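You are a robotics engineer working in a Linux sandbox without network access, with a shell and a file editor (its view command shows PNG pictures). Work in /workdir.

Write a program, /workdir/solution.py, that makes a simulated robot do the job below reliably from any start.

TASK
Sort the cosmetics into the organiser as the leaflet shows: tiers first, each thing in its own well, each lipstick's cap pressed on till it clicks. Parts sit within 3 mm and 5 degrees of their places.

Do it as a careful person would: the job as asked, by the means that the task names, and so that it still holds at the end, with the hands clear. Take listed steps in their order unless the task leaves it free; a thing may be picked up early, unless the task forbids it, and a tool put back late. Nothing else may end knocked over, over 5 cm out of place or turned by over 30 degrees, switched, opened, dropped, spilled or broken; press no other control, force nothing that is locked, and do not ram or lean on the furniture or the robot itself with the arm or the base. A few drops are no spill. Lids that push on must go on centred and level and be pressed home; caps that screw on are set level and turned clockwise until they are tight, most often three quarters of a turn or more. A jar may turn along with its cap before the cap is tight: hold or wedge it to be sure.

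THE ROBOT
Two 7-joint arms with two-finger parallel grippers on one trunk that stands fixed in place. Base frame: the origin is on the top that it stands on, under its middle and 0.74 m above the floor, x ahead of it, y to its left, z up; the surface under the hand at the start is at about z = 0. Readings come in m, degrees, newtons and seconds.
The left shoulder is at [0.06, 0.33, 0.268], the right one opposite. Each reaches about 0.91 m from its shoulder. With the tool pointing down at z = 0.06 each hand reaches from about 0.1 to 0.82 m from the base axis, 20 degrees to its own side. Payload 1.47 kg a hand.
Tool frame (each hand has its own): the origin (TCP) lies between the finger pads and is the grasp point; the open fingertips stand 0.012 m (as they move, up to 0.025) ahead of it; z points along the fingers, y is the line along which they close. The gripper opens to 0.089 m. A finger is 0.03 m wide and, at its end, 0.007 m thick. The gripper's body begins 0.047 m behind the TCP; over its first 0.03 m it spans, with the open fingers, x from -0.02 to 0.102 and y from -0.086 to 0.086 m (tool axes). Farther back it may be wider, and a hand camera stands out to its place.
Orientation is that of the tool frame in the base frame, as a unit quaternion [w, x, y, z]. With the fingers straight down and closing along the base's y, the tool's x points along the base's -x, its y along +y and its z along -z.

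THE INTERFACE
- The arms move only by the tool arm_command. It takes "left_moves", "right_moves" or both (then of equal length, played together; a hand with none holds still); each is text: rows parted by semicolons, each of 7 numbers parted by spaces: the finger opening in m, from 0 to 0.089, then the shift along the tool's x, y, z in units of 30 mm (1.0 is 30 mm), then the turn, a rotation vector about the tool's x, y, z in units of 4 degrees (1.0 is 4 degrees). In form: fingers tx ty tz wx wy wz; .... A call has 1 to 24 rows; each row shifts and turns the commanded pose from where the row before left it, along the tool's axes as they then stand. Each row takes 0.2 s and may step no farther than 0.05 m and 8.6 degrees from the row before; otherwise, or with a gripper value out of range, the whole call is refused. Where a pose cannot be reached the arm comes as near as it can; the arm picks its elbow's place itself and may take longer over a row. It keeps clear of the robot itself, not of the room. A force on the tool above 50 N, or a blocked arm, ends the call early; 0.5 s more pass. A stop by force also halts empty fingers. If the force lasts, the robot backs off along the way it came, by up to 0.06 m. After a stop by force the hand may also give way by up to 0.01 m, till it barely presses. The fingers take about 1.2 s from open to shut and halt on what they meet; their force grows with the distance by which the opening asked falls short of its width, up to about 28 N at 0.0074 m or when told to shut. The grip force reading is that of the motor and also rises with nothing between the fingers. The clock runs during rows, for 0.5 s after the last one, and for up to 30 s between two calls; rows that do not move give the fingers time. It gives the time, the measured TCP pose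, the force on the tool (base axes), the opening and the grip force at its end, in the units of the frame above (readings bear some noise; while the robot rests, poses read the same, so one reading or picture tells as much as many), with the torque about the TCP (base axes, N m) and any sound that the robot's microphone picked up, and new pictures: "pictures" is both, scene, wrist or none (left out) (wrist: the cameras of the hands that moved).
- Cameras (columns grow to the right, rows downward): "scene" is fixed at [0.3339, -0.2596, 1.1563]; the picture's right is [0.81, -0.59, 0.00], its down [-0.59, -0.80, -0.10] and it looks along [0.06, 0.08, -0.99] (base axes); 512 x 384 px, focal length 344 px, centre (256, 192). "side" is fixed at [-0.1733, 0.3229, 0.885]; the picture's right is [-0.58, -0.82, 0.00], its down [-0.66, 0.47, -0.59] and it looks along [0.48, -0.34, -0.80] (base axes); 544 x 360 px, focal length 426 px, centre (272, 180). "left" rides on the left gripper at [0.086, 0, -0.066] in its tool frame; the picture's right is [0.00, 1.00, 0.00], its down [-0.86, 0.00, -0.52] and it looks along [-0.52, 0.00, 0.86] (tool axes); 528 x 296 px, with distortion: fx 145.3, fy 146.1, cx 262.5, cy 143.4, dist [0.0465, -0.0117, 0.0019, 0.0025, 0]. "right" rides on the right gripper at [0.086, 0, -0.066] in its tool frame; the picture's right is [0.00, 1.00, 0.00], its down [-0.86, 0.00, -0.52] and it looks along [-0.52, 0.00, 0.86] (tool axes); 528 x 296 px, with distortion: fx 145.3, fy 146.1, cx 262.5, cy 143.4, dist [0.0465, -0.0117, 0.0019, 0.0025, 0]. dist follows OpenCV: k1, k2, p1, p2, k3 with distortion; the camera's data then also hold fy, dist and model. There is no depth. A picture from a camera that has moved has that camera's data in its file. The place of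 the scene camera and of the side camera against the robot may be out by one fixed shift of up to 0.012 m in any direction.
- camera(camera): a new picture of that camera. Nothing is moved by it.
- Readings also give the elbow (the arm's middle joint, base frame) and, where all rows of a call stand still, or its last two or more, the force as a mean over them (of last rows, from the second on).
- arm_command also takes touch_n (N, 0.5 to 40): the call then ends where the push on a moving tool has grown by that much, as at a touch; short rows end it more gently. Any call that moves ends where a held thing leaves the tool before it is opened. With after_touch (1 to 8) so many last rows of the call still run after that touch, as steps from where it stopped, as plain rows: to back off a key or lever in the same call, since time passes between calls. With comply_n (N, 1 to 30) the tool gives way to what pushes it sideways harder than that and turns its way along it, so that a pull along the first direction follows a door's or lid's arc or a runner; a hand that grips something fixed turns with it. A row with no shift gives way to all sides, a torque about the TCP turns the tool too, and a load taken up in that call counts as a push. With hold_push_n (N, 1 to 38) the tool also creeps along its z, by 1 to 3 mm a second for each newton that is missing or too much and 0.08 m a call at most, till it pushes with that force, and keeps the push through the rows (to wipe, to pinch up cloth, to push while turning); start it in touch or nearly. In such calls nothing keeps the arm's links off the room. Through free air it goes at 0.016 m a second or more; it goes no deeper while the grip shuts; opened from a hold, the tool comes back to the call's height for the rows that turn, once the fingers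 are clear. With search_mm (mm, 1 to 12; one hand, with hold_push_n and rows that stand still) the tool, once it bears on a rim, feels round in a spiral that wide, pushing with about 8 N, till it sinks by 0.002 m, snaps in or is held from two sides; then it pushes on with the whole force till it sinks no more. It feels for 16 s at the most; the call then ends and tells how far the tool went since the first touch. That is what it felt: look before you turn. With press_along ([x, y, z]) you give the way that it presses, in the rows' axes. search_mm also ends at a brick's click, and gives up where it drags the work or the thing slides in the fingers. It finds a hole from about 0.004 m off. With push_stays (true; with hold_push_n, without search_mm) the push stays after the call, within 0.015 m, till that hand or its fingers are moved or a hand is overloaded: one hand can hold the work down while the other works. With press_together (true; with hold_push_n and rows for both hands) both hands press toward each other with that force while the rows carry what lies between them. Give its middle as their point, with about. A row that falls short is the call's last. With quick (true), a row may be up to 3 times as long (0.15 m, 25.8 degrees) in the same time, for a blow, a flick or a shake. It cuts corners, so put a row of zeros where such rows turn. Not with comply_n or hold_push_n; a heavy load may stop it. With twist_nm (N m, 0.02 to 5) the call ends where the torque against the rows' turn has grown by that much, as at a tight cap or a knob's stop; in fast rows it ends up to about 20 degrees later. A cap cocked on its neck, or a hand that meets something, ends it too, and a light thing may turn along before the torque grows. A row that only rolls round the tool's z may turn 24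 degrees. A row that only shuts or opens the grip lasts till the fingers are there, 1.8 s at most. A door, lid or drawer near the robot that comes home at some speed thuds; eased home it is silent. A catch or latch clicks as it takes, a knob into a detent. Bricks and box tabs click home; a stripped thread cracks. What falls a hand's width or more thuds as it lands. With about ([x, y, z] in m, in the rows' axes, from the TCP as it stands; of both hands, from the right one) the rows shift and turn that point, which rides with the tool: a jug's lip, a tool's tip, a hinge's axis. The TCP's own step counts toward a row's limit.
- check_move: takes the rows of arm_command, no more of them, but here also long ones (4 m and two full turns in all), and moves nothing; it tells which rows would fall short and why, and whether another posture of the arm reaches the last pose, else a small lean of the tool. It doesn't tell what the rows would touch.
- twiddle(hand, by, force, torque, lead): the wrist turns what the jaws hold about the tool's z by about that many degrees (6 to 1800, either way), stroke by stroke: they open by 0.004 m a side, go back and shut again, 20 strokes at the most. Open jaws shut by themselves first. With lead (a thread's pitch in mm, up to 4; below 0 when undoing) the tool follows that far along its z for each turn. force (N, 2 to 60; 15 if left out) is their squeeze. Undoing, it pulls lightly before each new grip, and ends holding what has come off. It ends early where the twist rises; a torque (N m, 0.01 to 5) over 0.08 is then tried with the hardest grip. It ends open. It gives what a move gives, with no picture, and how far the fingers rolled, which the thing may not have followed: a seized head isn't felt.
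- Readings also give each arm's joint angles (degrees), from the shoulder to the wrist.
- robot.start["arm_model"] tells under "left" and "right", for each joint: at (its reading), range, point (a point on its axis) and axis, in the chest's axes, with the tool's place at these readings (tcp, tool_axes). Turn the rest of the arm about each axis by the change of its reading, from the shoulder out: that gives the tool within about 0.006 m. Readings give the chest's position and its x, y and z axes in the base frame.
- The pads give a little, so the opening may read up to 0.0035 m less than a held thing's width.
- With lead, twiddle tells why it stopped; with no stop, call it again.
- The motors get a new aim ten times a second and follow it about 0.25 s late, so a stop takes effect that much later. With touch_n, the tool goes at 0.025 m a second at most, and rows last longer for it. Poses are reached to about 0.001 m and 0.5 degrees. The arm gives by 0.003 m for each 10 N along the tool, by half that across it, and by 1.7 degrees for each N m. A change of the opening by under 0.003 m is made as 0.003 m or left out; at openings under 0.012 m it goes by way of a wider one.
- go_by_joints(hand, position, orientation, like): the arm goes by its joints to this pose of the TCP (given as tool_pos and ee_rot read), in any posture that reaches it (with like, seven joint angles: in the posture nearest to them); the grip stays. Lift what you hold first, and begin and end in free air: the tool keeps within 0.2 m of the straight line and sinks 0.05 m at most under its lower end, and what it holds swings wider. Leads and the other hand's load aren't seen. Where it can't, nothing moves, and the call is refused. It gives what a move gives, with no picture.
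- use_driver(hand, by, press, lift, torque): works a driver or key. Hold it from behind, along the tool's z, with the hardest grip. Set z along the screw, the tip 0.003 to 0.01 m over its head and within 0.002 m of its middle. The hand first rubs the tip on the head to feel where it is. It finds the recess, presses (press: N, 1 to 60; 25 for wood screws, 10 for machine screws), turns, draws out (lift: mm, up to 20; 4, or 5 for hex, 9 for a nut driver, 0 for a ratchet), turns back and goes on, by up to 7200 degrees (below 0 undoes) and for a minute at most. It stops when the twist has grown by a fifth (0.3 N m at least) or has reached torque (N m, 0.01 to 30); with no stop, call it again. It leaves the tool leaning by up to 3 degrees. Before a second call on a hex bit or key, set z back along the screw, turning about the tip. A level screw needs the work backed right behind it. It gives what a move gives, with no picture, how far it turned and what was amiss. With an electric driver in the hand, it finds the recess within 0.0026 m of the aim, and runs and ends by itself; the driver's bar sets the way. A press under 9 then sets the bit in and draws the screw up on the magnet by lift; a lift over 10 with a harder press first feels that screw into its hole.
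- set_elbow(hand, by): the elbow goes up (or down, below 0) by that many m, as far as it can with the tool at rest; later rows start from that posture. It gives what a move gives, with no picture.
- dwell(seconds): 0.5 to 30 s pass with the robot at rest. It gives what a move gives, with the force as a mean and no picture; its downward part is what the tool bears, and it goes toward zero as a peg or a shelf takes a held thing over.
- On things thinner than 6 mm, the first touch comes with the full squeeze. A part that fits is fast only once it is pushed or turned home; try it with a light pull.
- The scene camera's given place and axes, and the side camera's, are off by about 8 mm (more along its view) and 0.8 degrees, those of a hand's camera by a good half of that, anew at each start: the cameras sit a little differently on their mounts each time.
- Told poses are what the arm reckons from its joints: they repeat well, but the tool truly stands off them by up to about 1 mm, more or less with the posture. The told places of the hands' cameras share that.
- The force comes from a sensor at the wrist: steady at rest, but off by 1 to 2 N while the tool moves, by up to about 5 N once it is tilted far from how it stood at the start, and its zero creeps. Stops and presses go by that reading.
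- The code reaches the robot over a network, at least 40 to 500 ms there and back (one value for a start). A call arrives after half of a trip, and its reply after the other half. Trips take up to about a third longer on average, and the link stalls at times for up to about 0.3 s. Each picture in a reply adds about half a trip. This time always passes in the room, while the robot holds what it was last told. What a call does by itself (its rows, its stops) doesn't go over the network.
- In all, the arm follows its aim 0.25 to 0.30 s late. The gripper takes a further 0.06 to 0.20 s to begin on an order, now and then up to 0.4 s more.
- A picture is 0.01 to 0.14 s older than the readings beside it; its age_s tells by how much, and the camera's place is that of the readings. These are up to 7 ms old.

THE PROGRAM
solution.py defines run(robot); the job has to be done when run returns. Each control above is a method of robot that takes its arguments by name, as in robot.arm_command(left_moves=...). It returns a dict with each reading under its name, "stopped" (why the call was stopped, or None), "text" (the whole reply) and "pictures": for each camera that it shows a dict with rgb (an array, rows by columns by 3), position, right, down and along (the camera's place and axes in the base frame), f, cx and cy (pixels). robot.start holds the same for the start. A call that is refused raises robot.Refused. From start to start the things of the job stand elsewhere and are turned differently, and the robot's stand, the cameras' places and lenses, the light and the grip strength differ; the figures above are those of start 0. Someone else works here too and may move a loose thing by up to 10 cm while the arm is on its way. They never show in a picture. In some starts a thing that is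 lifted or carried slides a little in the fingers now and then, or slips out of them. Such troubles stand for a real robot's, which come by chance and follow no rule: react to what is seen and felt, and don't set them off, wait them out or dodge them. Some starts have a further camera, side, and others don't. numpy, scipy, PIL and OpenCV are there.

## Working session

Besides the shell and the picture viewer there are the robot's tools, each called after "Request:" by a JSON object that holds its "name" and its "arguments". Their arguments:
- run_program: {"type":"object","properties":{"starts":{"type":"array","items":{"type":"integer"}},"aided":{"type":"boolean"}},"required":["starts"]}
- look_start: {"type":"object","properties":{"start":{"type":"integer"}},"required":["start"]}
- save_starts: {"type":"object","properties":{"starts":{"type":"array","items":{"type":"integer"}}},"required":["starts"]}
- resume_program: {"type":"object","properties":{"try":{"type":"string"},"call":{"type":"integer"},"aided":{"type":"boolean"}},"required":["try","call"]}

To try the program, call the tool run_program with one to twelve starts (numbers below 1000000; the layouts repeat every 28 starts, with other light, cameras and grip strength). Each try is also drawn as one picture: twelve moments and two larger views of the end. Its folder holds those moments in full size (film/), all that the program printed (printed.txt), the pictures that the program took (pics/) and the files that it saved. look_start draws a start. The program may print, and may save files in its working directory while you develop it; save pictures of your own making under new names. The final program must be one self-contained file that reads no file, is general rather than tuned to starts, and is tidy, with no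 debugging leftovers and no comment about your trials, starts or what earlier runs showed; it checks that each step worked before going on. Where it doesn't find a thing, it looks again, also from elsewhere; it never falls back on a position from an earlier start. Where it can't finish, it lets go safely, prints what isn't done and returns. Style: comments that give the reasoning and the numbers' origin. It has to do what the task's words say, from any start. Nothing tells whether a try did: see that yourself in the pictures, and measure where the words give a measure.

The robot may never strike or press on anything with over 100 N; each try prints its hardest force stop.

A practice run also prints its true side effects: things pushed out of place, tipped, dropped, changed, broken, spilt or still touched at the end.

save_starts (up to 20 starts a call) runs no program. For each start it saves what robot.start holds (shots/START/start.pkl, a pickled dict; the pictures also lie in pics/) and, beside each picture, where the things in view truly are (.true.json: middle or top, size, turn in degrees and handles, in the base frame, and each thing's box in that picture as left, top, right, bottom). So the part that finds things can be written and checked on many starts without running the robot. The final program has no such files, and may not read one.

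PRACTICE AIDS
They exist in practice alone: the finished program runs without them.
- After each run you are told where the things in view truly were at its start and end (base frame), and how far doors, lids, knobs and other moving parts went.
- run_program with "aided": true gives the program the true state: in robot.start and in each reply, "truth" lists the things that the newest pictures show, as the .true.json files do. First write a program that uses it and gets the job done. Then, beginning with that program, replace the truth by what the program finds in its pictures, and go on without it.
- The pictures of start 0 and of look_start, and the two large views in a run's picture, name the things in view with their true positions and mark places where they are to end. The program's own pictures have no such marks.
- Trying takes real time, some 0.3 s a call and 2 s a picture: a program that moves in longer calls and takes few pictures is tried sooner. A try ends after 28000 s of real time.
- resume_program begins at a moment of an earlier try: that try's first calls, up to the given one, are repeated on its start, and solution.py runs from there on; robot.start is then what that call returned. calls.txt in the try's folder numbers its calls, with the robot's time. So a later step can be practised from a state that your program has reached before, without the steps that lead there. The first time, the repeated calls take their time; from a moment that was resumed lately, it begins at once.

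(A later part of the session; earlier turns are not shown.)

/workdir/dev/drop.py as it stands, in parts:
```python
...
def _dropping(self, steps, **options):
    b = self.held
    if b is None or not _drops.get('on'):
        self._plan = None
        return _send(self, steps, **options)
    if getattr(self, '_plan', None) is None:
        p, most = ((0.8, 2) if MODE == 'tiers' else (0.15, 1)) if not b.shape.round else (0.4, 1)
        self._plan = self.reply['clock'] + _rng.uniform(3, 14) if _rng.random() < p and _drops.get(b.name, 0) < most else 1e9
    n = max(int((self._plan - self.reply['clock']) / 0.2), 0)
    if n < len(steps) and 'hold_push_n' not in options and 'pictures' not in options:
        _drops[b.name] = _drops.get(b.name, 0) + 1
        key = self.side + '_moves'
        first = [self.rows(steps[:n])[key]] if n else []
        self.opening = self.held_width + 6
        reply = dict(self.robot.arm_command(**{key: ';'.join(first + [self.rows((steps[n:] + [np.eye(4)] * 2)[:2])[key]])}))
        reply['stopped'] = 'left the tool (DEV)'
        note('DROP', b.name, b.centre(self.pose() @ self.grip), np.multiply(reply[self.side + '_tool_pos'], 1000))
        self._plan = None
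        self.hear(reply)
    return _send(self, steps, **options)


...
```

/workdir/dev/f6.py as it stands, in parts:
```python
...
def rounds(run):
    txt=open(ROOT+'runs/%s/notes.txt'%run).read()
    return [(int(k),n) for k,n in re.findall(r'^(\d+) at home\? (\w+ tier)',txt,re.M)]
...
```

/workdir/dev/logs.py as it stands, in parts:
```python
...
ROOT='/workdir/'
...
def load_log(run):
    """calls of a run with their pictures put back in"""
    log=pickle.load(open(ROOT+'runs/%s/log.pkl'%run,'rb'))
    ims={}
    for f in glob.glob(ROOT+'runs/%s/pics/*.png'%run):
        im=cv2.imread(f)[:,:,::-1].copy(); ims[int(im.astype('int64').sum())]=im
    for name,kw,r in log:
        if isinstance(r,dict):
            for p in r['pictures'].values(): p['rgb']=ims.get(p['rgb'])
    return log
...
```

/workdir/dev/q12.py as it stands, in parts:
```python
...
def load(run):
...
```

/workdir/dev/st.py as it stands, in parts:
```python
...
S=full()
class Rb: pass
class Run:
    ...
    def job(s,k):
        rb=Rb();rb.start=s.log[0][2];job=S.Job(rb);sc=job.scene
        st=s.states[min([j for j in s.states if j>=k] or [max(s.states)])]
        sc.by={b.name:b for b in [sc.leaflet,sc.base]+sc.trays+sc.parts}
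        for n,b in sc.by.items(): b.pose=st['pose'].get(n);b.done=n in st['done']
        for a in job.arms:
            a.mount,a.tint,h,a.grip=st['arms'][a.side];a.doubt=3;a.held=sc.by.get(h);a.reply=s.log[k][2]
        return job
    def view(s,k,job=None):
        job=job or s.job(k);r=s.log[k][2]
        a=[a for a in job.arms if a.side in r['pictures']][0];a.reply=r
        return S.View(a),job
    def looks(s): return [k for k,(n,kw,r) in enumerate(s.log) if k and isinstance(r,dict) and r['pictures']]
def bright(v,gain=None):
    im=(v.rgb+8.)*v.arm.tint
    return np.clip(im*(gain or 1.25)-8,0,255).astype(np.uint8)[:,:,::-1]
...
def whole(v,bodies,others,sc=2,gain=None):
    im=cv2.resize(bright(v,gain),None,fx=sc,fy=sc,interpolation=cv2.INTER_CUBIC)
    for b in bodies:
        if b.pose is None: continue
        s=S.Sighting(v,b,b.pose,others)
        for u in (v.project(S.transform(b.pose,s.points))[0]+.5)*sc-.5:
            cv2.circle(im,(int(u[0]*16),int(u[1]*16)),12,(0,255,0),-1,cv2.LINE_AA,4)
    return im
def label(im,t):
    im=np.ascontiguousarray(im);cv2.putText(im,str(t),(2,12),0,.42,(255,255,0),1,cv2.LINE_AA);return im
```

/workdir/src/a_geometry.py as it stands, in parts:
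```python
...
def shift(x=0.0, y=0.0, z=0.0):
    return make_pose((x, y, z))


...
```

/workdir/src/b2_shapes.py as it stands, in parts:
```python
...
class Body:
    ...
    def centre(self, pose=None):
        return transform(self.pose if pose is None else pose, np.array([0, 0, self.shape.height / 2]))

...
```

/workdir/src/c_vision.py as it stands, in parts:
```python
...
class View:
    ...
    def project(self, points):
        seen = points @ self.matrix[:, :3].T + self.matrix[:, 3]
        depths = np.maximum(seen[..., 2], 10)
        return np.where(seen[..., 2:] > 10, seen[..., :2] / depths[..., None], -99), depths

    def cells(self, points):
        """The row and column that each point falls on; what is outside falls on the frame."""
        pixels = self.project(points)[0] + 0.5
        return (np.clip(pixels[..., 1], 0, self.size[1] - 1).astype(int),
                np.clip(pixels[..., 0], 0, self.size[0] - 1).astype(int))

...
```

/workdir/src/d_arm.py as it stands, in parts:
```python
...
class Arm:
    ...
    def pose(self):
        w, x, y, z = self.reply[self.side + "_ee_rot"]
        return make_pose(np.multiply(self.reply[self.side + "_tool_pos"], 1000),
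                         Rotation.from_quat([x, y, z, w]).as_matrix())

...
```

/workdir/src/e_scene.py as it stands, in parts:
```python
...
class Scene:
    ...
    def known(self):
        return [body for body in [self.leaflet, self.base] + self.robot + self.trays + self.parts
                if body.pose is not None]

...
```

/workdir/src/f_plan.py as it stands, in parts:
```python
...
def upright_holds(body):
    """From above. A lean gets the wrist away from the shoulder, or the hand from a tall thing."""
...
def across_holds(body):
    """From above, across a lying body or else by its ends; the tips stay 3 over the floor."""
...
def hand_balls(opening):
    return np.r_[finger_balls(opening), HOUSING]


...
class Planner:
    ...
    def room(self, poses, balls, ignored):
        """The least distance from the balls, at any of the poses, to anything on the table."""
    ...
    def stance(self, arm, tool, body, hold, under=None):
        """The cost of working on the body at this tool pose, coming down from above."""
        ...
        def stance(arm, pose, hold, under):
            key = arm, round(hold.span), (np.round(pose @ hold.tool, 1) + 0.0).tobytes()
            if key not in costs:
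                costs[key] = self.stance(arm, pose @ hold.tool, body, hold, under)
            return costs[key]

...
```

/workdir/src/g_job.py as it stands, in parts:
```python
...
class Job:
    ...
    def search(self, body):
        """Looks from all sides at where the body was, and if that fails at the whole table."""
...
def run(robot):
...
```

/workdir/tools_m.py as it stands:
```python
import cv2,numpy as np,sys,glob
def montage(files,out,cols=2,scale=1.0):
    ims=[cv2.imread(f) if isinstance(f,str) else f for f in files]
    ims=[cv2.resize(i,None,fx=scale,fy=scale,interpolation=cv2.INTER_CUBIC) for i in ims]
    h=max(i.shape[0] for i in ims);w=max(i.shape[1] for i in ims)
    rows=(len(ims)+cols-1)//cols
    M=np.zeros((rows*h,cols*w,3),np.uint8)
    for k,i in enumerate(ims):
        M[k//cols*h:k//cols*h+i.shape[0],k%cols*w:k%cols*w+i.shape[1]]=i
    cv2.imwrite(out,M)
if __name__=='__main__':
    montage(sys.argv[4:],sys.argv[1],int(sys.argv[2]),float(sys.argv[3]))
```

Request:
{"name": "run_program", "arguments": {"starts": [46,47,48,50], "aided": true}}

```text
start 46: the program ran to its end; ended at 2918 s after 1356 calls; force stops 0; side effects: none; picture: runs/025_start46/film.png
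truly, at the start (base frame, m): low tier middle [0.37, -0.452, 0.013], turned 0.0 degrees; lipstick middle [0.268, 0.133, 0.038], turned -106.0 degrees; lipstick middle [0.206, 0.15, 0.038], turned -106.0 degrees; lipstick middle [0.171, 0.027, 0.038], turned -106.0 degrees; glitter pot middle [0.189, 0.089, 0.022], turned -106.0 degrees; hair wax pot middle [0.154, -0.034, 0.023], turned -106.0 degrees; middle tier middle [0.373, -0.519, 0.02], turned -1.0 degrees; cologne bottle middle [0.233, 0.01, 0.039], turned -106.0 degrees; primer bottle middle [0.25, 0.071, 0.045], turned -106.0 degrees; foundation bottle middle [0.45, 0.149, 0.047], turned -92.0 degrees; cleansing milk bottle middle [0.447, 0.021, 0.046], turned -92.0 degrees; high tier middle [0.3, -0.601, 0.028], turned 2.0 degrees; hand cream tube middle [0.513, 0.083, 0.053], turned -92.0 degrees; aloe gel bottle middle [0.511, 0.019, 0.06], turned -92.0 degrees; mascara middle [0.449, 0.085, 0.052], turned -92.0 degrees; blusher brush middle [0.445, -0.043, 0.055], turned -92.0 degrees
truly, at the end (base frame, m): low tier middle [0.277, -0.26, 0.023], turned -90.0 degrees; lipstick middle [0.276, -0.162, 0.054], turned 165.0 degrees; lipstick middle [0.277, -0.21, 0.054], turned -90.0 degrees; lipstick middle [0.276, -0.26, 0.054], turned -91.0 degrees; glitter pot middle [0.276, -0.309, 0.038], turned -91.0 degrees; hair wax pot middle [0.276, -0.358, 0.039], turned -90.0 degrees; middle tier middle [0.328, -0.26, 0.03], turned -90.0 degrees; cologne bottle middle [0.328, -0.163, 0.066], turned -90.0 degrees; primer bottle middle [0.328, -0.228, 0.072], turned -91.0 degrees; foundation bottle middle [0.328, -0.293, 0.073], turned -88.0 degrees; cleansing milk bottle middle [0.328, -0.358, 0.072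], turned 37.0 degrees; high tier middle [0.379, -0.26, 0.038], turned -90.0 degrees; hand cream tube middle [0.379, -0.163, 0.093], turned -90.0 degrees; aloe gel bottle middle [0.378, -0.211, 0.1], turned -88.0 degrees; mascara middle [0.378, -0.26, 0.092], turned -89.0 degrees; blusher brush middle [0.379, -0.309, 0.095], turned -124.0 degrees
the pink cap has slipped out of the fingers
the blusher has slipped out of the fingers
the milk has slipped out of the fingers
the red lipstick has slipped out of the fingers
all is in its place

start 47: the program ran to its end; ended at 5658 s after 2861 calls; force stops 0; side effects: none; picture: runs/025_start47/film.png
truly, at the start (base frame, m): low tier middle [0.36, -0.253, 0.013], turned -3.0 degrees; lipstick middle [0.304, 0.368, 0.038], turned -106.0 degrees; lipstick middle [0.242, 0.386, 0.038], turned -106.0 degrees; lipstick middle [0.207, 0.263, 0.038], turned -106.0 degrees; glitter pot middle [0.225, 0.324, 0.022], turned -106.0 degrees; hair wax pot middle [0.189, 0.201, 0.023], turned -106.0 degrees; middle tier middle [0.299, -0.333, 0.02], turned -4.0 degrees; cologne bottle middle [0.268, 0.245, 0.039], turned -106.0 degrees; primer bottle middle [0.286, 0.306, 0.045], turned -106.0 degrees; foundation bottle middle [0.454, 0.33, 0.047], turned -90.0 degrees; cleansing milk bottle middle [0.455, 0.202, 0.046], turned -90.0 degrees; high tier middle [0.297, -0.448, 0.028], turned -14.0 degrees; hand cream tube middle [0.518, 0.266, 0.053], turned -90.0 degrees; aloe gel bottle middle [0.519, 0.202, 0.06], turned -90.0 degrees; mascara middle [0.454, 0.266, 0.052], turned -90.0 degrees; blusher brush middle [0.455, 0.138, 0.055], turned -90.0 degrees
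truly, at the end (base frame, m): low tier middle [0.277, -0.06, 0.023], turned -90.0 degrees; lipstick middle [0.278, 0.037, 0.054], turned -91.0 degrees; lipstick middle [0.278, -0.011, 0.054], turned -89.0 degrees; lipstick middle [0.278, -0.06, 0.054], turned -89.0 degrees; glitter pot middle [0.277, -0.109, 0.038], turned 91.0 degrees; hair wax pot middle [0.277, -0.159, 0.039], turned -90.0 degrees; middle tier middle [0.328, -0.06, 0.03], turned -90.0 degrees; cologne bottle middle [0.288, 0.235, 0.03], turned -109.0 degrees; primer bottle middle [0.328, -0.027, 0.072], turned 15.0 degrees; foundation bottle middle [0.329, -0.093, 0.073], turned -90.0 degrees; cleansing milk bottle middle [0.328, -0.157, 0.072], turned 63.0 degrees; high tier middle [0.38, -0.061, 0.038], turned -90.0 degrees; hand cream tube middle [0.325, 0.037, 0.06], turned 17.0 degrees; aloe gel bottle middle [0.38, -0.011, 0.1], turned -91.0 degrees; mascara middle [0.39, 0.291, 0.021], turned 147.0 degrees; blusher brush middle [0.38, -0.11, 0.095], turned -122.0 degrees
the middle tier has slipped out of the fingers
the red cap has slipped out of the fingers
the pink cap has slipped out of the fingers
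the purple cap isn't where it was
the purple cap has slipped out of the fingers
the purple cap isn't to be seen
the purple cap isn't to be seen
the mascara has slipped out of the fingers
the mascara isn't to be seen
the tube has slipped out of the fingers
the fingers can't get at the tube
the fingers can't get at the tube
the fingers can't get at the tube
the fingers can't get at the tube
the fingers can't get at the tube
the blusher has slipped out of the fingers
the mascara isn't to be seen
the fingers can't get at the tube
the fingers can't get at the tube
the fingers can't get at the tube
the fingers can't get at the tube
the fingers can't get at the tube
the fingers can't get at the tube
the middle tier isn't where it was
the cologne has slipped out of the fingers
the hand met something over the cologne
the hand met something over the cologne
the hand met something over the cologne
the hand met something over the cologne
the primer has slipped out of the fingers
the milk has slipped out of the fingers
the milk has slipped out of the fingers
the hand met something over the cologne
the hand met something over the cologne
the hand met something over the cologne
the hand met something over the cologne
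the hand met something over the cologne
the hand met something over the cologne
the red lipstick has slipped out of the fingers
the purple cap isn't to be seen
the purple cap isn't to be seen
not done: mascara, tube, cologne, purple cap

start 48: the program ran to its end; ended at 2851 s after 1193 calls; force stops 0; side effects: org tier high was dropped, not set down; org aloe was dropped, not set down; org tier middle was dropped, not set down; org cleanser was dropped, not set down; picture: runs/025_start48/film.png
truly, at the start (base frame, m): low tier middle [0.325, -0.262, 0.013], turned 1.0 degrees; lipstick middle [0.3, 0.34, 0.038], turned -99.0 degrees; lipstick middle [0.237, 0.351, 0.038], turned -99.0 degrees; lipstick middle [0.216, 0.224, 0.038], turned -99.0 degrees; glitter pot middle [0.227, 0.288, 0.022], turned -99.0 degrees; hair wax pot middle [0.206, 0.161, 0.023], turned -99.0 degrees; middle tier middle [0.298, -0.327, 0.02], turned 179.0 degrees; cologne bottle middle [0.28, 0.214, 0.039], turned -99.0 degrees; primer bottle middle [0.29, 0.277, 0.045], turned -99.0 degrees; foundation bottle middle [0.499, 0.399, 0.047], turned -103.0 degrees; cleansing milk bottle middle [0.47, 0.274, 0.046], turned -103.0 degrees; high tier middle [0.365, -0.454, 0.028], turned 150.0 degrees; hand cream tube middle [0.547, 0.322, 0.053], turned -103.0 degrees; aloe gel bottle middle [0.532, 0.26, 0.06], turned -103.0 degrees; mascara middle [0.484, 0.337, 0.052], turned -103.0 degrees; blusher brush middle [0.455, 0.212, 0.055], turned -103.0 degrees
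truly, at the end (base frame, m): low tier middle [0.311, -0.221, 0.013], turned -1.0 degrees; lipstick middle [0.3, 0.34, 0.038], turned -99.0 degrees; lipstick middle [0.237, 0.351, 0.038], turned -99.0 degrees; lipstick middle [0.216, 0.224, 0.038], turned -99.0 degrees; glitter pot middle [0.227, 0.288, 0.022], turned -99.0 degrees; hair wax pot middle [0.206, 0.161, 0.023], turned -99.0 degrees; middle tier middle [0.328, -0.06, 0.03], turned -90.0 degrees; cologne bottle middle [0.328, 0.038, 0.066], turned -92.0 degrees; primer bottle middle [0.328, -0.027, 0.072], turned -90.0 degrees; foundation bottle middle [0.328, -0.092, 0.073], turned -92.0 degrees; cleansing milk bottle middle [0.328, -0.157, 0.072], turned -81.0 degrees; high tier middle [0.379, -0.06, 0.038], turned -90.0 degrees; hand cream tube middle [0.379, 0.039, 0.093], turned -91.0 degrees; aloe gel bottle middle [0.379, -0.011, 0.1], turned -114.0 degrees; mascara middle [0.379, -0.06, 0.092], turned -90.0 degrees; blusher brush middle [0.379, -0.109, 0.095], turned -90.0 degrees
the low tier has slipped out of the fingers
the fingers can't get at the low tier
the fingers can't get at the low tier
the fingers can't get at the low tier
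the fingers can't get at the low tier
the fingers can't get at the low tier
the middle tier has slipped out of the fingers
the high tier has slipped out of the fingers
the fingers can't get at the low tier
the fingers can't get at the low tier
the fingers can't get at the low tier
the fingers can't get at the low tier
the fingers can't get at the low tier
the fingers can't get at the low tier
the red cap isn't where it was
the pink cap has slipped out of the fingers
the aloe has slipped out of the fingers
the milk has slipped out of the fingers
not done: low tier, glitter, wax, red lipstick, pink lipstick, purple lipstick, red cap, pink cap, purple cap

start 50: the program ran to its end; ended at 4141 s after 2058 calls; force stops 0; side effects: org tray tipped; picture: runs/025_start50/film.png
truly, at the start (base frame, m): low tier middle [0.38, -0.442, 0.013], turned 4.0 degrees; lipstick middle [0.204, 0.168, 0.038], turned -75.0 degrees; lipstick middle [0.142, 0.151, 0.038], turned -75.0 degrees; lipstick middle [0.176, 0.028, 0.038], turned -75.0 degrees; glitter pot middle [0.159, 0.09, 0.022], turned -75.0 degrees; hair wax pot middle [0.193, -0.034, 0.023], turned -75.0 degrees; middle tier middle [0.269, -0.551, 0.02], turned 4.0 degrees; cologne bottle middle [0.238, 0.045, 0.039], turned -75.0 degrees; primer bottle middle [0.221, 0.107, 0.045], turned -75.0 degrees; foundation bottle middle [0.503, 0.185, 0.047], turned -95.0 degrees; cleansing milk bottle middle [0.493, 0.058, 0.046], turned -95.0 degrees; high tier middle [0.312, -0.713, 0.028], turned -142.0 degrees; hand cream tube middle [0.562, 0.116, 0.053], turned -95.0 degrees; aloe gel bottle middle [0.557, 0.053, 0.06], turned -95.0 degrees; mascara middle [0.498, 0.122, 0.052], turned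 -95.0 degrees; blusher brush middle [0.488, -0.006, 0.055], turned -95.0 degrees
truly, at the end (base frame, m): low tier middle [0.277, -0.26, 0.023], turned -90.0 degrees; lipstick middle [0.277, -0.162, 0.054], turned -90.0 degrees; lipstick middle [0.277, -0.21, 0.054], turned -90.0 degrees; lipstick middle [0.222, -0.208, 0.011], turned -1.0 degrees; glitter pot middle [0.276, -0.308, 0.038], turned -90.0 degrees; hair wax pot middle [0.276, -0.357, 0.039], turned -90.0 degrees; middle tier middle [0.328, -0.261, 0.03], turned -90.0 degrees; cologne bottle middle [0.328, -0.163, 0.066], turned -88.0 degrees; primer bottle middle [0.328, -0.228, 0.072], turned -89.0 degrees; foundation bottle middle [0.46, 0.245, 0.016], turned 115.0 degrees; cleansing milk bottle middle [0.328, -0.358, 0.072], turned -71.0 degrees; high tier middle [0.379, -0.26, 0.038], turned -90.0 degrees; hand cream tube middle [0.681, -0.188, 0.011], turned -120.0 degrees; aloe gel bottle middle [0.781, 0.28, 0.018], turned -179.0 degrees; mascara middle [0.379, -0.26, 0.092], turned -90.0 degrees; blusher brush middle [0.379, -0.309, 0.095], turned 179.0 degrees
the middle tier has slipped out of the fingers
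the red cap has slipped out of the fingers
the pink cap has slipped out of the fingers
the tube has slipped out of the fingers
the fingers can't get at the tube
the fingers can't get at the tube
the fingers can't get at the tube
the fingers can't get at the tube
the fingers can't get at the tube
the blusher has slipped out of the fingers
the aloe isn't where it was
the aloe isn't to be seen
the foundation isn't to be seen
the tube isn't to be seen
the aloe isn't to be seen
the cologne has slipped out of the fingers
the milk has slipped out of the fingers
the foundation isn't to be seen
the foundation isn't to be seen
the purple lipstick has slipped out of the fingers
the fingers can't get at the purple lipstick
the fingers can't get at the purple lipstick
the fingers can't get at the purple lipstick
the fingers can't get at the purple lipstick
the fingers can't get at the purple lipstick
the fingers can't get at the purple lipstick
the fingers can't get at the purple lipstick
the fingers can't get at the purple lipstick
the fingers can't get at the purple lipstick
the fingers can't get at the purple lipstick
the fingers can't get at the purple lipstick
the fingers can't get at the red cap
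the fingers can't get at the red cap
the fingers can't get at the red cap
the fingers can't get at the red cap
the fingers can't get at the red cap
the fingers can't get at the red cap
the fingers can't get at the red cap
the fingers can't get at the red cap
the fingers can't get at the red cap
the fingers can't get at the red cap
the fingers can't get at the red cap
the fingers can't get at the red cap
one view is left out: the left arm didn't get there: None
not done: tube, aloe, foundation, purple lipstick, red cap, purple cap
```

```bash
cd /workdir/dev && cat > sl.py <<'E'
from logs import *
import re
rows=[]
for d in sorted(glob.glob(ROOT+'runs/02[1-9]_*')+glob.glob(ROOT+'runs/0[3-9]?_*')):
    try: txt=open(d+'/notes.txt').read();log=pickle.load(open(d+'/log.pkl','rb'))
    except Exception: continue
    dev={int(k) for k in re.findall(r'^(\d+) DROP',txt,re.M)}
    grips=[int(k) for k in re.findall(r'^(\d+) width',txt,re.M)];out=[]
    for k,name in re.findall(r'^(\d+) (?:DEV)?TROUBLE the (.*) has slipped',txt,re.M):
        k=int(k)
        if k in dev or k-1 in dev: continue
        g=max(j for j in grips if j<k);side=list(log[g][1])[0].split('_')[0]
        j=k-1;a,b=(np.array(log[i][2][side+'_tool_pos'])*1000 for i in(g,j))
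        out.append('%s#%d %.0fs up%.0f far%.0f'%(name.replace(' ','')[:7],grips.index(g),log[j][2]['clock']-log[g][2]['clock'],b[2]-a[2],np.hypot(*(b-a)[:2])))
    print(d[-11:],len(grips),'; '.join(out))
E
python3 sl.py
```

```text
021_start30 36 pinkcap#5 4s up134 far2; purplec#9 12s up143 far28; glitter#24 6s up171 far7; purplel#29 309s up171 far458
021_start32 32 
021_start34 32 purplec#8 10s up183 far174; glitter#20 115s up226 far837; pinkcap#27 7s up172 far224
021_start36 31 
021_start39 19 
021_start42 28 
021_start49 28 middlet#1 6s up134 far119
021_start51 28 middlet#1 3s up70 far0; redcap#5 9s up140 far89
023_start31 25 
023_start35 26 
023_start37 24 
023_start38 24 
023_start40 21 lowtier#0 7s up134 far177; middlet#5 4s up100 far1; hightie#7 29s up89 far1; redcap#15 37s up110 far1
023_start41 26 
023_start64 34 middlet#2 5s up134 far68; redcap#6 3s up104 far0; pinkcap#9 3s up98 far0; wax#26 4s up143 far1
023_start67 25 
024_start40 12 lowtier#0 3s up84 far1; middlet#5 6s up134 far147
024_start43 9 
024_start44 5 
024_start45 12 middlet#0 4s up117 far1; lowtier#3 3s up83 far1
025_start46 32 
025_start47 33 milk#21 8s up211 far201
025_start48 27 lowtier#0 6s up134 far75
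025_start50 29 
```

```bash
cd /workdir && grep -E "TROUBLE|found|DROP|heard|SHORT|FIXED|PLAN over" runs/025_start50/notes.txt | awk '$1>110' | grep -v -E "slipped|can't get|snap" | cut -c1-110 | head -48
```

```text
156 heard thud
156 DROP middle tier [338 -407 155] [343 -362 187]
176 found middle tier 1.02 [358 -370 47.5] [.11 .00 .99] 177
176 found pink cap 1.44 [497 -291 10.5] [-.96 -.29 .00] -163
273 PLAN over red cap left [390 -78.2 10.5] .00
293 heard thud
293 DROP red cap [380 -58.4 142] [380 -60.3 164]
311 found red cap .93 [391 -75.0 21.0] [.00 .00 1.00] .00
338 PLAN over pink cap right [440 -489 10.5] .00
366 PLAN over pink cap right [320 -510 .00] 1.00
395 PLAN over pink cap right [450 -492 10.5] .00
422 PLAN over pink cap right [320 -510 .00] 1.00
442 heard thud
442 DROP pink cap [319 -510 155] [336 -519 165]
461 found pink cap 1.12 [223 -562 10.5] [.87 .50 .00] 30.0
475 PLAN over pink cap right [320 -510 .00] 1.00
523 PLAN over purple cap right [440 -489 10.5] .00
552 PLAN over purple cap right [230 -600 .00] 1.00
625  nb foundation 1.55 627
668  nb foundation 1.36 811
679 heard thud
679 DROP tube [560 117 207] [519 6.8 233]
700 stock foundation .93
700 found tube 1.13 [484 22.5 15.1] [-.74 .67 -.07] -132
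700 found red cap 1.00 [334 -44.3 10.5] [-.81 -.59 .00] -144
719 found blusher 1.12 [553 -183 13.9] [-.60 -.80 .04] -127
725 PLAN over blusher right [414 -554 11.7] .04
758 heard thud
758 DROP blusher [553 -184 13.9] [558 -178 206]
778 found blusher 1.30 [468 -59.7 13.9] [-1.00 .07 .04] 176
778 PLAN over blusher right [440 -510 .00] 1.00
841 TROUBLE the aloe isn't where it was
860 FIXED MOVED dark tray [528 86.2 .00] False
860 stock foundation -.04
860 at home? foundation -.26 1.93
971 FIXED MOVED dark tray [528 86.2 .00] False
971 at home? foundation -.02 1.33
971 found milk 1.57 [690 315 18.0] [-.41 .91 .00] 114
989 FIXED MOVED dark tray [528 86.2 .00] False
989 at home? foundation -.17 4.7
1095 FIXED MOVED dark tray [528 86.2 .00] False
1095 at home? foundation -.03 1.84
1115 FIXED MOVED dark tray [528 86.2 .00] [697 -251 .00]
1115 at home? foundation -.04 4.9
1224 at home? foundation -.03 1.88
1329 at home? foundation -.02 1.84
1351 heard thud
1351 DROP cologne [328 -163 200] [328 -162 242]
```

```bash
cd /workdir/dev && awk '$1>=700 && $1<=842' ../runs/025_start50/notes.txt | grep -v -E "elbow|stock" | cut -c1-120; cat > vw.py <<'E'
from st import *
# vw.py RUN k,k,.. [names for dots]
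R=Run(sys.argv[1]);L=R.looks();ims=[]
for k in map(int,sys.argv[2].split(',')):
    k=max(j for j in L if j<=k);v,job=R.view(k);sc=job.scene
    ims.append(label(whole(v,[sc.by[n] for n in sys.argv[3:]],sc.known(),1.25),k))
montage(ims,'../tmp/a.png',2)
E
OMP_NUM_THREADS=1 python3 -c "
from st import *
print([k for k in Run('025_start50').looks() if 700<k<845])"
```

```text
700 at home? tube .05 1.84
700 at home? blusher -.10 2.27
700 offers []
700 found tube 1.13 [484 22.5 15.1] [-.74 .67 -.07] -132
700 found red cap 1.00 [334 -44.3 10.5] [-.81 -.59 .00] -144
700 travel left [555 -6.1 180] -180 room 99.0 [.00 .00]
704 travel left [509 57.8 180] -108 room 99.0 [.00 .00]
707 travel left [433 33.4 180] -36.0 room 99.0 [.00 .00]
712 travel left [433 -45.6 180] 36.0 room 99.0 [.00 .00]
716 travel left [509 -70.1 180] -252 room 99.0 [.00 .00]
719 at home? blusher -.09 1.33
719 offers []
719 found blusher 1.12 [553 -183 13.9] [-.60 -.80 .04] -127
719 TROUBLE the fingers can't get at the tube
720 TROUBLE the fingers can't get at the tube
721 TROUBLE the fingers can't get at the tube
722 TROUBLE the fingers can't get at the tube
723 TROUBLE the fingers can't get at the tube
725 PLAN over blusher right [414 -554 11.7] .04
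726 travel left [200 780 390] -100 room 32.4 [40.0 .00]
737 travel right [557 -178 226] -126 room 23.9 [40.0 .00]
748 confirm blusher 1.33 1.34 1.00 [.24 .04] .12
752 confirm blusher 1.23 1.35 1.02 [-.03 -.38] .40
756 width blusher 22.9 22.9 35.4
757 inhand [.96 1.00] [.73 -.00]
757 travel right [437 -516 231] 60.0 room 15.5 [40.0 .00]
758 heard thud
758 DROP blusher [553 -184 13.9] [558 -178 206]
758 TROUBLE the blusher has slipped out of the fingers
760 travel right [621 -183 220] -180 room 24.6 [40.0 .00]
765 travel right [575 -119 180] -108 room 8.4 [.00 .00]
768 travel right [500 -144 180] -36.0 room 99.0 [.00 .00]
771 travel right [500 -223 180] 36.0 room 74.0 [.00 .00]
775 travel right [575 -247 180] -252 room 17.4 [.00 .00]
778 at home? blusher -.06 3.5
778 offers []
778 found blusher 1.30 [468 -59.7 13.9] [-1.00 .07 .04] 176
778 PLAN over blusher right [440 -510 .00] 1.00
779 travel right [481 -59.7 184] -184 room 34.4 [.00 .00]
785 confirm blusher 1.15 1.21 .89 [-.56 .24] .25
785  nb milk 1.71 633
789 confirm blusher .90 1.20 .98 [-1.72 -.76] .47
793 width blusher 25.9 22.9 35.0
794 inhand [.85 .85] [.00 -.00]
794 travel right [449 -525 198] -240 room 52.7 [.00 .00]
801 inhand [.27 .34] [-1.33 .00]
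805 down blusher [.39 -.35 3.3]
808 confirm blusher .84 1.22 .98 [3.5 -6.5] .00
809 PLAN home blusher right 1.02 [-.00 -.00 60.0] -1.00 30.0 .00
809 travel right [443 -516 182] -210 room 87.0 [.00 .00]
812 confirm blusher 1.08 1.20 .91 [.21 -1.24] .00
816 confirm blusher .97 1.14 .93 [-1.03 .03] .00
820 width blusher 22.9 23.3 42.0
821 inhand [.72 .75] [-.73 .00]
821 travel right [378 -309 218] -60.0 room 92.7 [.00 .00]
825 inhand [1.06 1.07] [-.61 .00]
825  held blusher 1.05 [.65 .00 .04] .23
825 confirm high tier 1.69 1.70 1.17 [.05 -.36] .13
828 inhand [.99 1.01] [-.73 .00]
828  held blusher .97 [.59 .01 -.11] .30
828 confirm high tier 1.69 1.70 1.19 [.10 -.12] .14
832 insert blusher [.63 -.43 -.03] .01
835 confirm high tier 1.62 1.63 1.15 [.03 .22] .02
835 confirm blusher 1.19 1.22 .91 [.34 -.03] .00
835 HOME blusher [.28 -.24 -.00]
837 PLAN home aloe right 2.26 [-.00 -.00 116] -1.00 15.0 .00
837 travel right [557 52.3 188] -79.6 room 17.9 [.00 .00]
841 confirm aloe -.94 -.89 -.30
841 TROUBLE the aloe isn't where it was
[704, 707, 712, 716, 719, 748, 752, 757, 765, 768, 771, 775, 778, 785, 789, 794, 801, 808, 812, 816, 821, 825, 828, 835, 841]
```

```bash
cd /workdir/dev && OMP_NUM_THREADS=1 python3 vw.py 025_start50 704,778,785,789,794,801 blusher "dark tray"
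```

```text
(no output)
```

View /workdir/tmp/a.png

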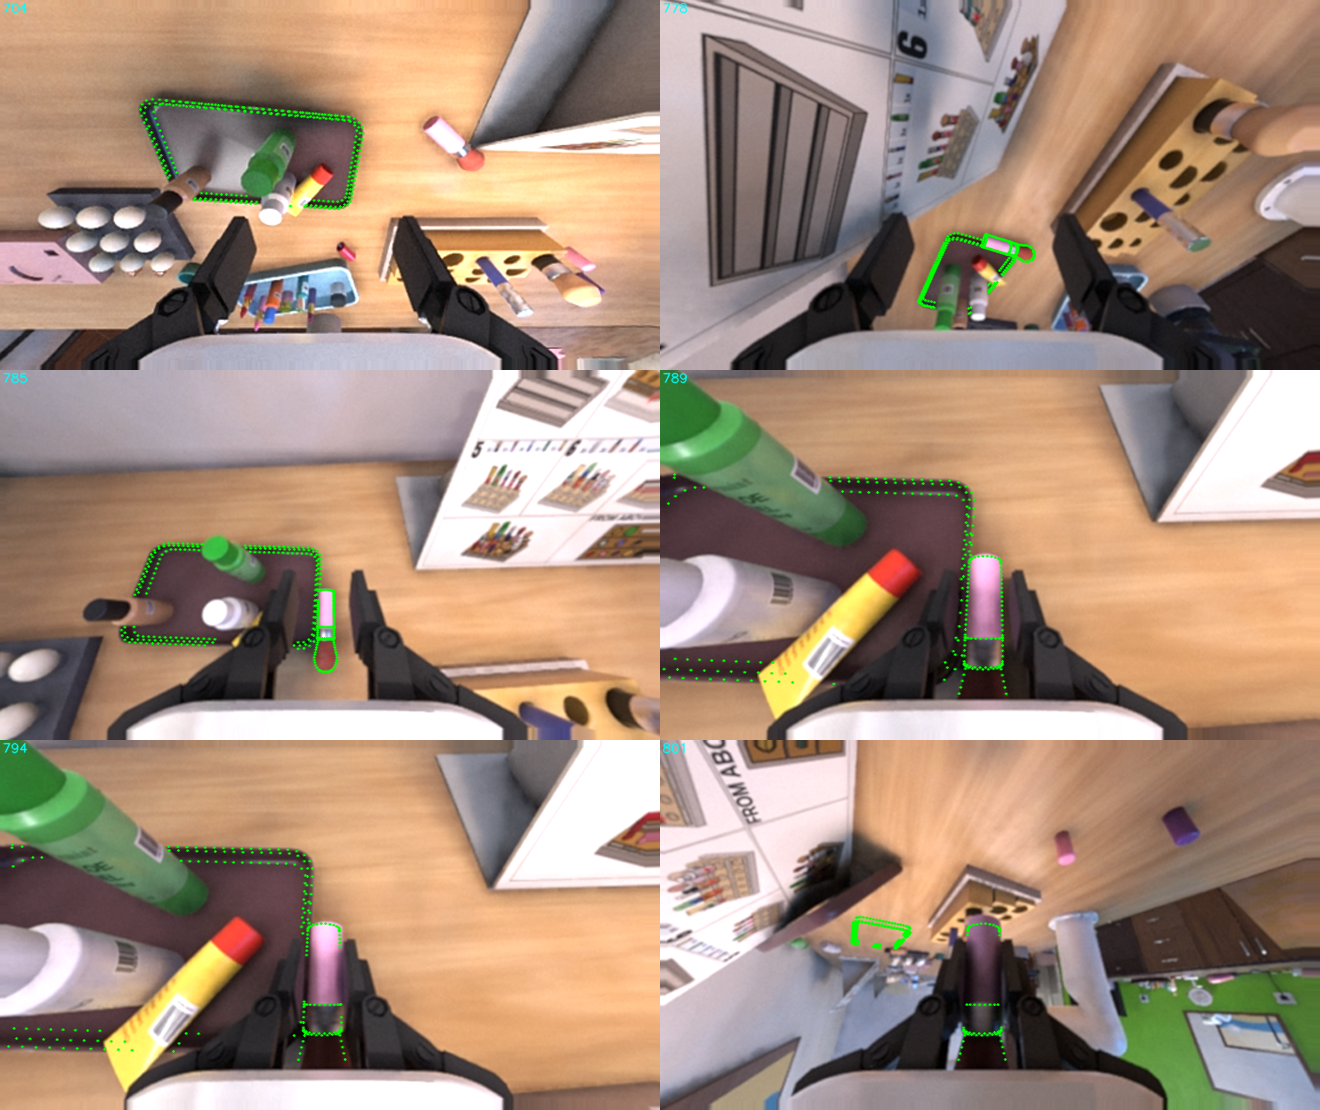

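```bash
cd /workdir/dev && grep -E "found|DROP|PLAN over" ../runs/025_start47/notes.txt | awk '$1>110' | cut -c1-100 | grep -E "purple cap|mascara|tube|cologne" | awk '!s[$2 $3 $5 $6]++' | head -24; grep -E "found|DROP" ../runs/025_start50/notes.txt | awk '$1>1400' | cut -c1-100 | head; grep -h " width " ../runs/02[135]*/notes.txt | python3 -c "
import sys,collections
D=collections.defaultdict(list)
for l in sys.stdin:
    p=l.split();D[' '.join(p[2:-3]).split()[-1]].append(float(p[-3])-float(p[-2]))
print({k:(round(min(v),1),round(max(v),1)) for k,v in D.items()})"; ls ../runs/025_start47/film
```

```text
596 PLAN over purple cap right [560 -459 10.5] .00
626 found purple cap 1.24 [469 -20.9 10.5] [-.53 -.85 .00] -122
656 DROP purple cap [577 -287 146] [580 -345 162]
925 DROP mascara [453 266 52.0] [453 267 240]
1071 DROP tube [387 41.5 195] [379 36.9 221]
1091 found tube 1.19 [336 10.1 61.1] [.03 -1.00 -.07] 1.63
1407 DROP cologne [268 245 210] [269 245 253]
1576 found cologne 1.03 [250 494 12.5] [-.47 .89 .00] 118
1576 PLAN over cologne left [230 -300 .00] 1.00
1619 found cologne 1.02 [253 473 12.5] [-.44 -.90 .00] -116
1619 PLAN over cologne left [542 511 12.5] .00
1656 found cologne .96 [254 497 12.5] [-.45 .89 .00] 117
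1695 found cologne 1.04 [254 474 12.5] [-.51 -.86 .00] -120
1695 PLAN over cologne left [518 -91.2 12.5] .00
1732 found cologne .99 [270 486 12.5] [1.00 -.06 .00] -3.6
2043 PLAN over cologne left [350 150 .00] 1.00
2084 found cologne .98 [251 495 12.5] [-.48 .88 .00] 118
2120 found cologne .98 [269 480 12.5] [.83 -.55 .00] -33.4
2160 found cologne 1.01 [252 475 12.5] [-.45 -.89 .00] -117
2160 PLAN over cologne left [482 -28.8 12.5] .00
2194 found cologne 1.00 [255 472 12.5] [-.45 -.89 .00] -117
2231 found cologne 1.01 [256 474 12.5] [-.04 -1.00 .00] -92.5
2268 found cologne 1.02 [252 476 12.5] [-.41 -.91 .00] -114
1434 DROP milk [633 208 194] [636 153 201]
1451 at home? foundation .00 .00
1451 found milk 1.62 [564 130 18.0] [-1.00 .04 .00] 178
1634 at home? foundation -.01 .55
1739 at home? foundation -.03 2.83
1908 DROP purple lipstick [175 27.4 199] [195 -27.3 209]
1926 at home? foundation .08 4.1
1926 found purple lipstick 1.13 [222 -209 10.5] [-.04 -1.00 .00] -92.4
{'tier': (-0.2, 0.1), 'cap': (-0.7, 0.4), 'kabuki': (-1.4, 1.8), 'mascara': (-0.4, 0.1), 'tube': (-4.1, 1.4), 'blusher': (-0.6, 3.0), 'aloe': (-1.1, 0.3), 'cologne': (0.1, 1.2), 'primer': (-0.4, 0.0), 'milk': (-2.0, -0.1), 'foundation': (0.0, 0.9), 'glitter': (-0.5, 0.1), 'wax': (-0.3, 0.2), 'lipstick': (-0.4, 0.0)}
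00_0s.png
01_79s.png
02_245s.png
03_500s.png
04_947s.png
05_1298s.png
06_1987s.png
07_2725s.png
08_3361s.png
09_3935s.png
10_4857s.png
11_5658s.png
```

```bash
cd /workdir/dev && cat > at.py <<'E'
from st import *
# at.py SIZE RUN:x,y,z:lo-hi[:n] crops round a point from the nearest views
size=int(sys.argv[1]);ims=[];RR={}
for arg in sys.argv[2:]:
    run,p,rng,*n=arg.split(':');R=RR.get(run) or RR.setdefault(run,Run(run));p=np.array(eval(p),float);lo,hi=map(int,rng.split('-'))
    vs=[(k,R.view(k)[0]) for k in R.looks() if lo<=k<=hi];vs=[(k,v) for k,v in vs if v.clear[v.cells(p[None])][0]]
    for k,v in sorted(vs,key=lambda kv:np.linalg.norm(kv[1].eye-p))[:int(n[0]) if n else 3]:
        c=v.project(p[None]);u=c[0][0];r=max(20,95*145/c[1][0]);sc=size/2/r
        ims.append(label(cv2.warpAffine(bright(v),np.array([[sc,0,size/2-u[0]*sc],[0,sc,size/2-u[1]*sc]]),(size,size),flags=cv2.INTER_CUBIC),'%s %d'%(run[9:],k)))
montage(ims,'../tmp/a.png',1300//size)
E
OMP_NUM_THREADS=1 python3 at.py 215 025_start47:390,291,21:926-1030 025_start47:325,37,60:1072-1091 025_start47:288,235,30:1408-1430 025_start47:253,480,12:1500-1600 025_start50:484,22,15:680-719 025_start50:334,-44,10:680-719 025_start50:222,-208,11:1909-1926 025_start48:311,-221,13:100-160; grep -E "^(6[5-9][0-9]|7[0-9][0-9]) .*(found|TROUBLE|travel)" ../runs/025_start47/notes.txt | head -8 | cut -c1-90
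```

```text
653 travel right [560 -480 162] -90.0 room 45.1 [.00 .00]
656 TROUBLE the purple cap has slipped out of the fingers
658 travel right [658 -453 220] -140 room 18.7 [40.0 .00]
663 travel right [601 -281 220] -108 room 13.4 [40.0 .00]
668 travel right [525 -305 180] -36.0 room 14.4 [.00 .00]
671 travel right [525 -384 180] 36.0 room 68.2 [.00 .00]
675 travel right [601 -409 180] -252 room 33.1 [.00 .00]
678 travel right [440 -650 230] 90.0 room 33.1 [.00 .00]
```

View /workdir/tmp/a.png

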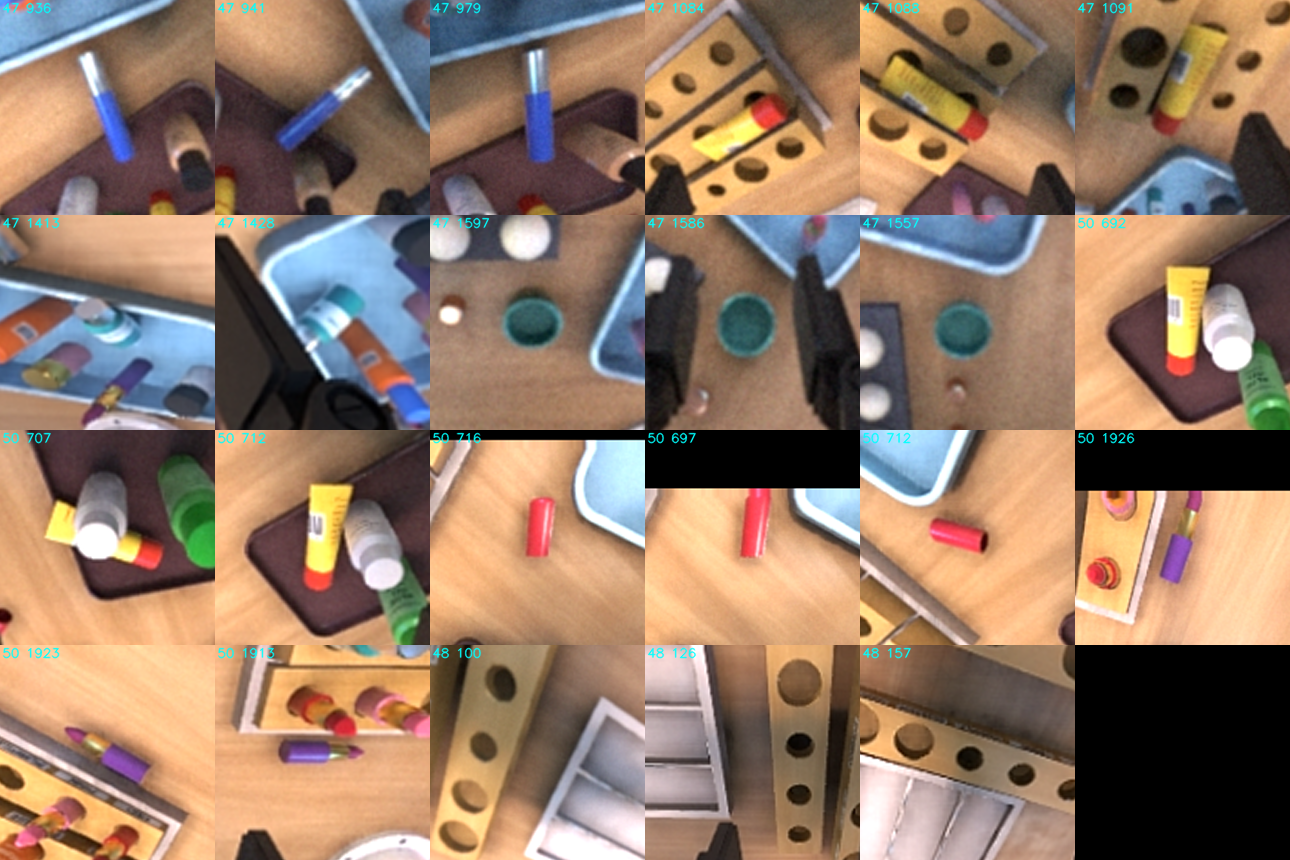

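View /workdir/runs/025_start47/film/11_5658s.png

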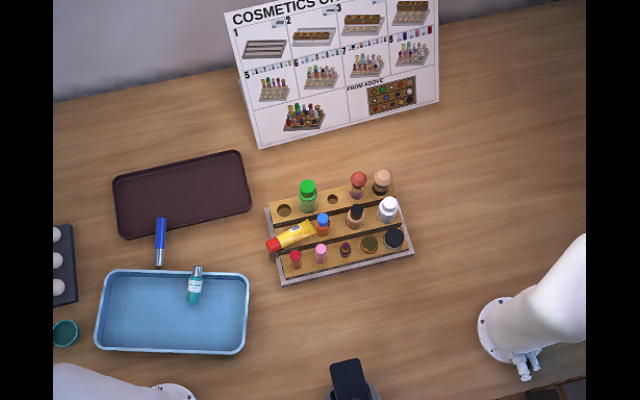

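```bash
cd /workdir/dev && grep -m2 -n "get at the red cap" ../runs/025_start50/notes.txt; grep -m1 "get at the purple lip" ../runs/025_start50/notes.txt; grep -m1 "get at the low" ../runs/025_start48/notes.txt; cat > g1.py <<'E'
from st import *
import re,time
def first(run,name):
    return int(re.search(r"^(\d+) TROUBLE the fingers can't get at the "+name,open(ROOT+'runs/%s/notes.txt'%run).read(),re.M).group(1))
CASES=[('025_start50','red cap'),('025_start50','purple lipstick'),('025_start50','tube'),('025_start47','tube'),('025_start48','low tier')]
class Lite(Run):
    def __init__(s,run):
        s.log=pickle.load(open(ROOT+'runs/%s/log.pkl'%run,'rb'));s.states=pickle.load(open(ROOT+'runs/%s/states.pkl'%run,'rb'));s.name=run
    def job(s,k):
        rb=Rb();rb.start=s.log[0][2];job=S.Job(rb);sc=job.scene;st=s.states[k]
        sc.by={b.name:b for b in [sc.leaflet,sc.base]+sc.trays+sc.parts}
        for n,b in sc.by.items(): b.pose=st['pose'].get(n);b.done=n in st['done']
        sc.wall=700
        return job
if __name__=='__main__':
  for run,name in CASES:
    job=Lite(run).job(first(run,name));sc=job.scene;b=sc.by[name];P=job.planner
    holds=S.across_holds(b) if b.shape.round else S.upright_holds(b)
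    print(name,b.centre().round(0),b.pose[:3,2].round(2))
    rows=[]
    for h in holds:
        t=b.pose@h.tool;balls=S.hand_balls(h.span+5)
        per={o.name:P.room([S.shift(z=z)@t for z in (4,25,50,80,120)],balls,[x for x in sc.known() if x is not o]) for o in sc.known() if o is not b}
        w=min(per,key=per.get);rows.append((per[w],w,[round(P.stance(a,t,b,h),1) for a in job.arms],round(t[2,2],2)))
    for r in sorted(rows,key=lambda r:-r[0])[:3]: print('   %.1f'%r[0],*r[1:])
E
OMP_NUM_THREADS=1 python3 g1.py | sed 's/np.float64//g' | cut -c1-150
```

```text
1072:1951 TROUBLE the fingers can't get at the red cap
1073:1952 TROUBLE the fingers can't get at the red cap
1926 TROUBLE the fingers can't get at the purple lipstick
157 TROUBLE the fingers can't get at the low tier
red cap [328. -47.  11.] [-0.8 -0.6  0. ]
   1.0 blue tray [inf, inf] -0.71
   1.0 blue tray [inf, inf] -0.71
   -0.5 blue tray [inf, inf] -0.91
purple lipstick [ 222. -209.   11.] [-0.02 -1.    0.  ]
   1.1 base [inf, inf] -0.91
   1.1 base [inf, inf] -0.91
   0.9 base [inf, inf] -0.71
tube [483.  23.  15.] [-0.74  0.67 -0.07]
   -9.5 aloe [inf, inf] -0.71
   -13.0 aloe [inf, inf] -0.91
   -13.0 aloe [inf, inf] -0.91
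tube [336.  10.  61.] [ 0.01 -1.   -0.07]
   -4.1 high tier [inf, inf] -0.91
   -4.1 high tier [inf, inf] -0.91
   -4.1 high tier [inf, inf] -0.71
low tier [ 310. -221.   12.] [0. 0. 1.]
   -0.4 base [inf, inf] -0.95
   -0.4 base [inf, inf] -0.95
   -2.6 base [inf, inf] -0.95
```

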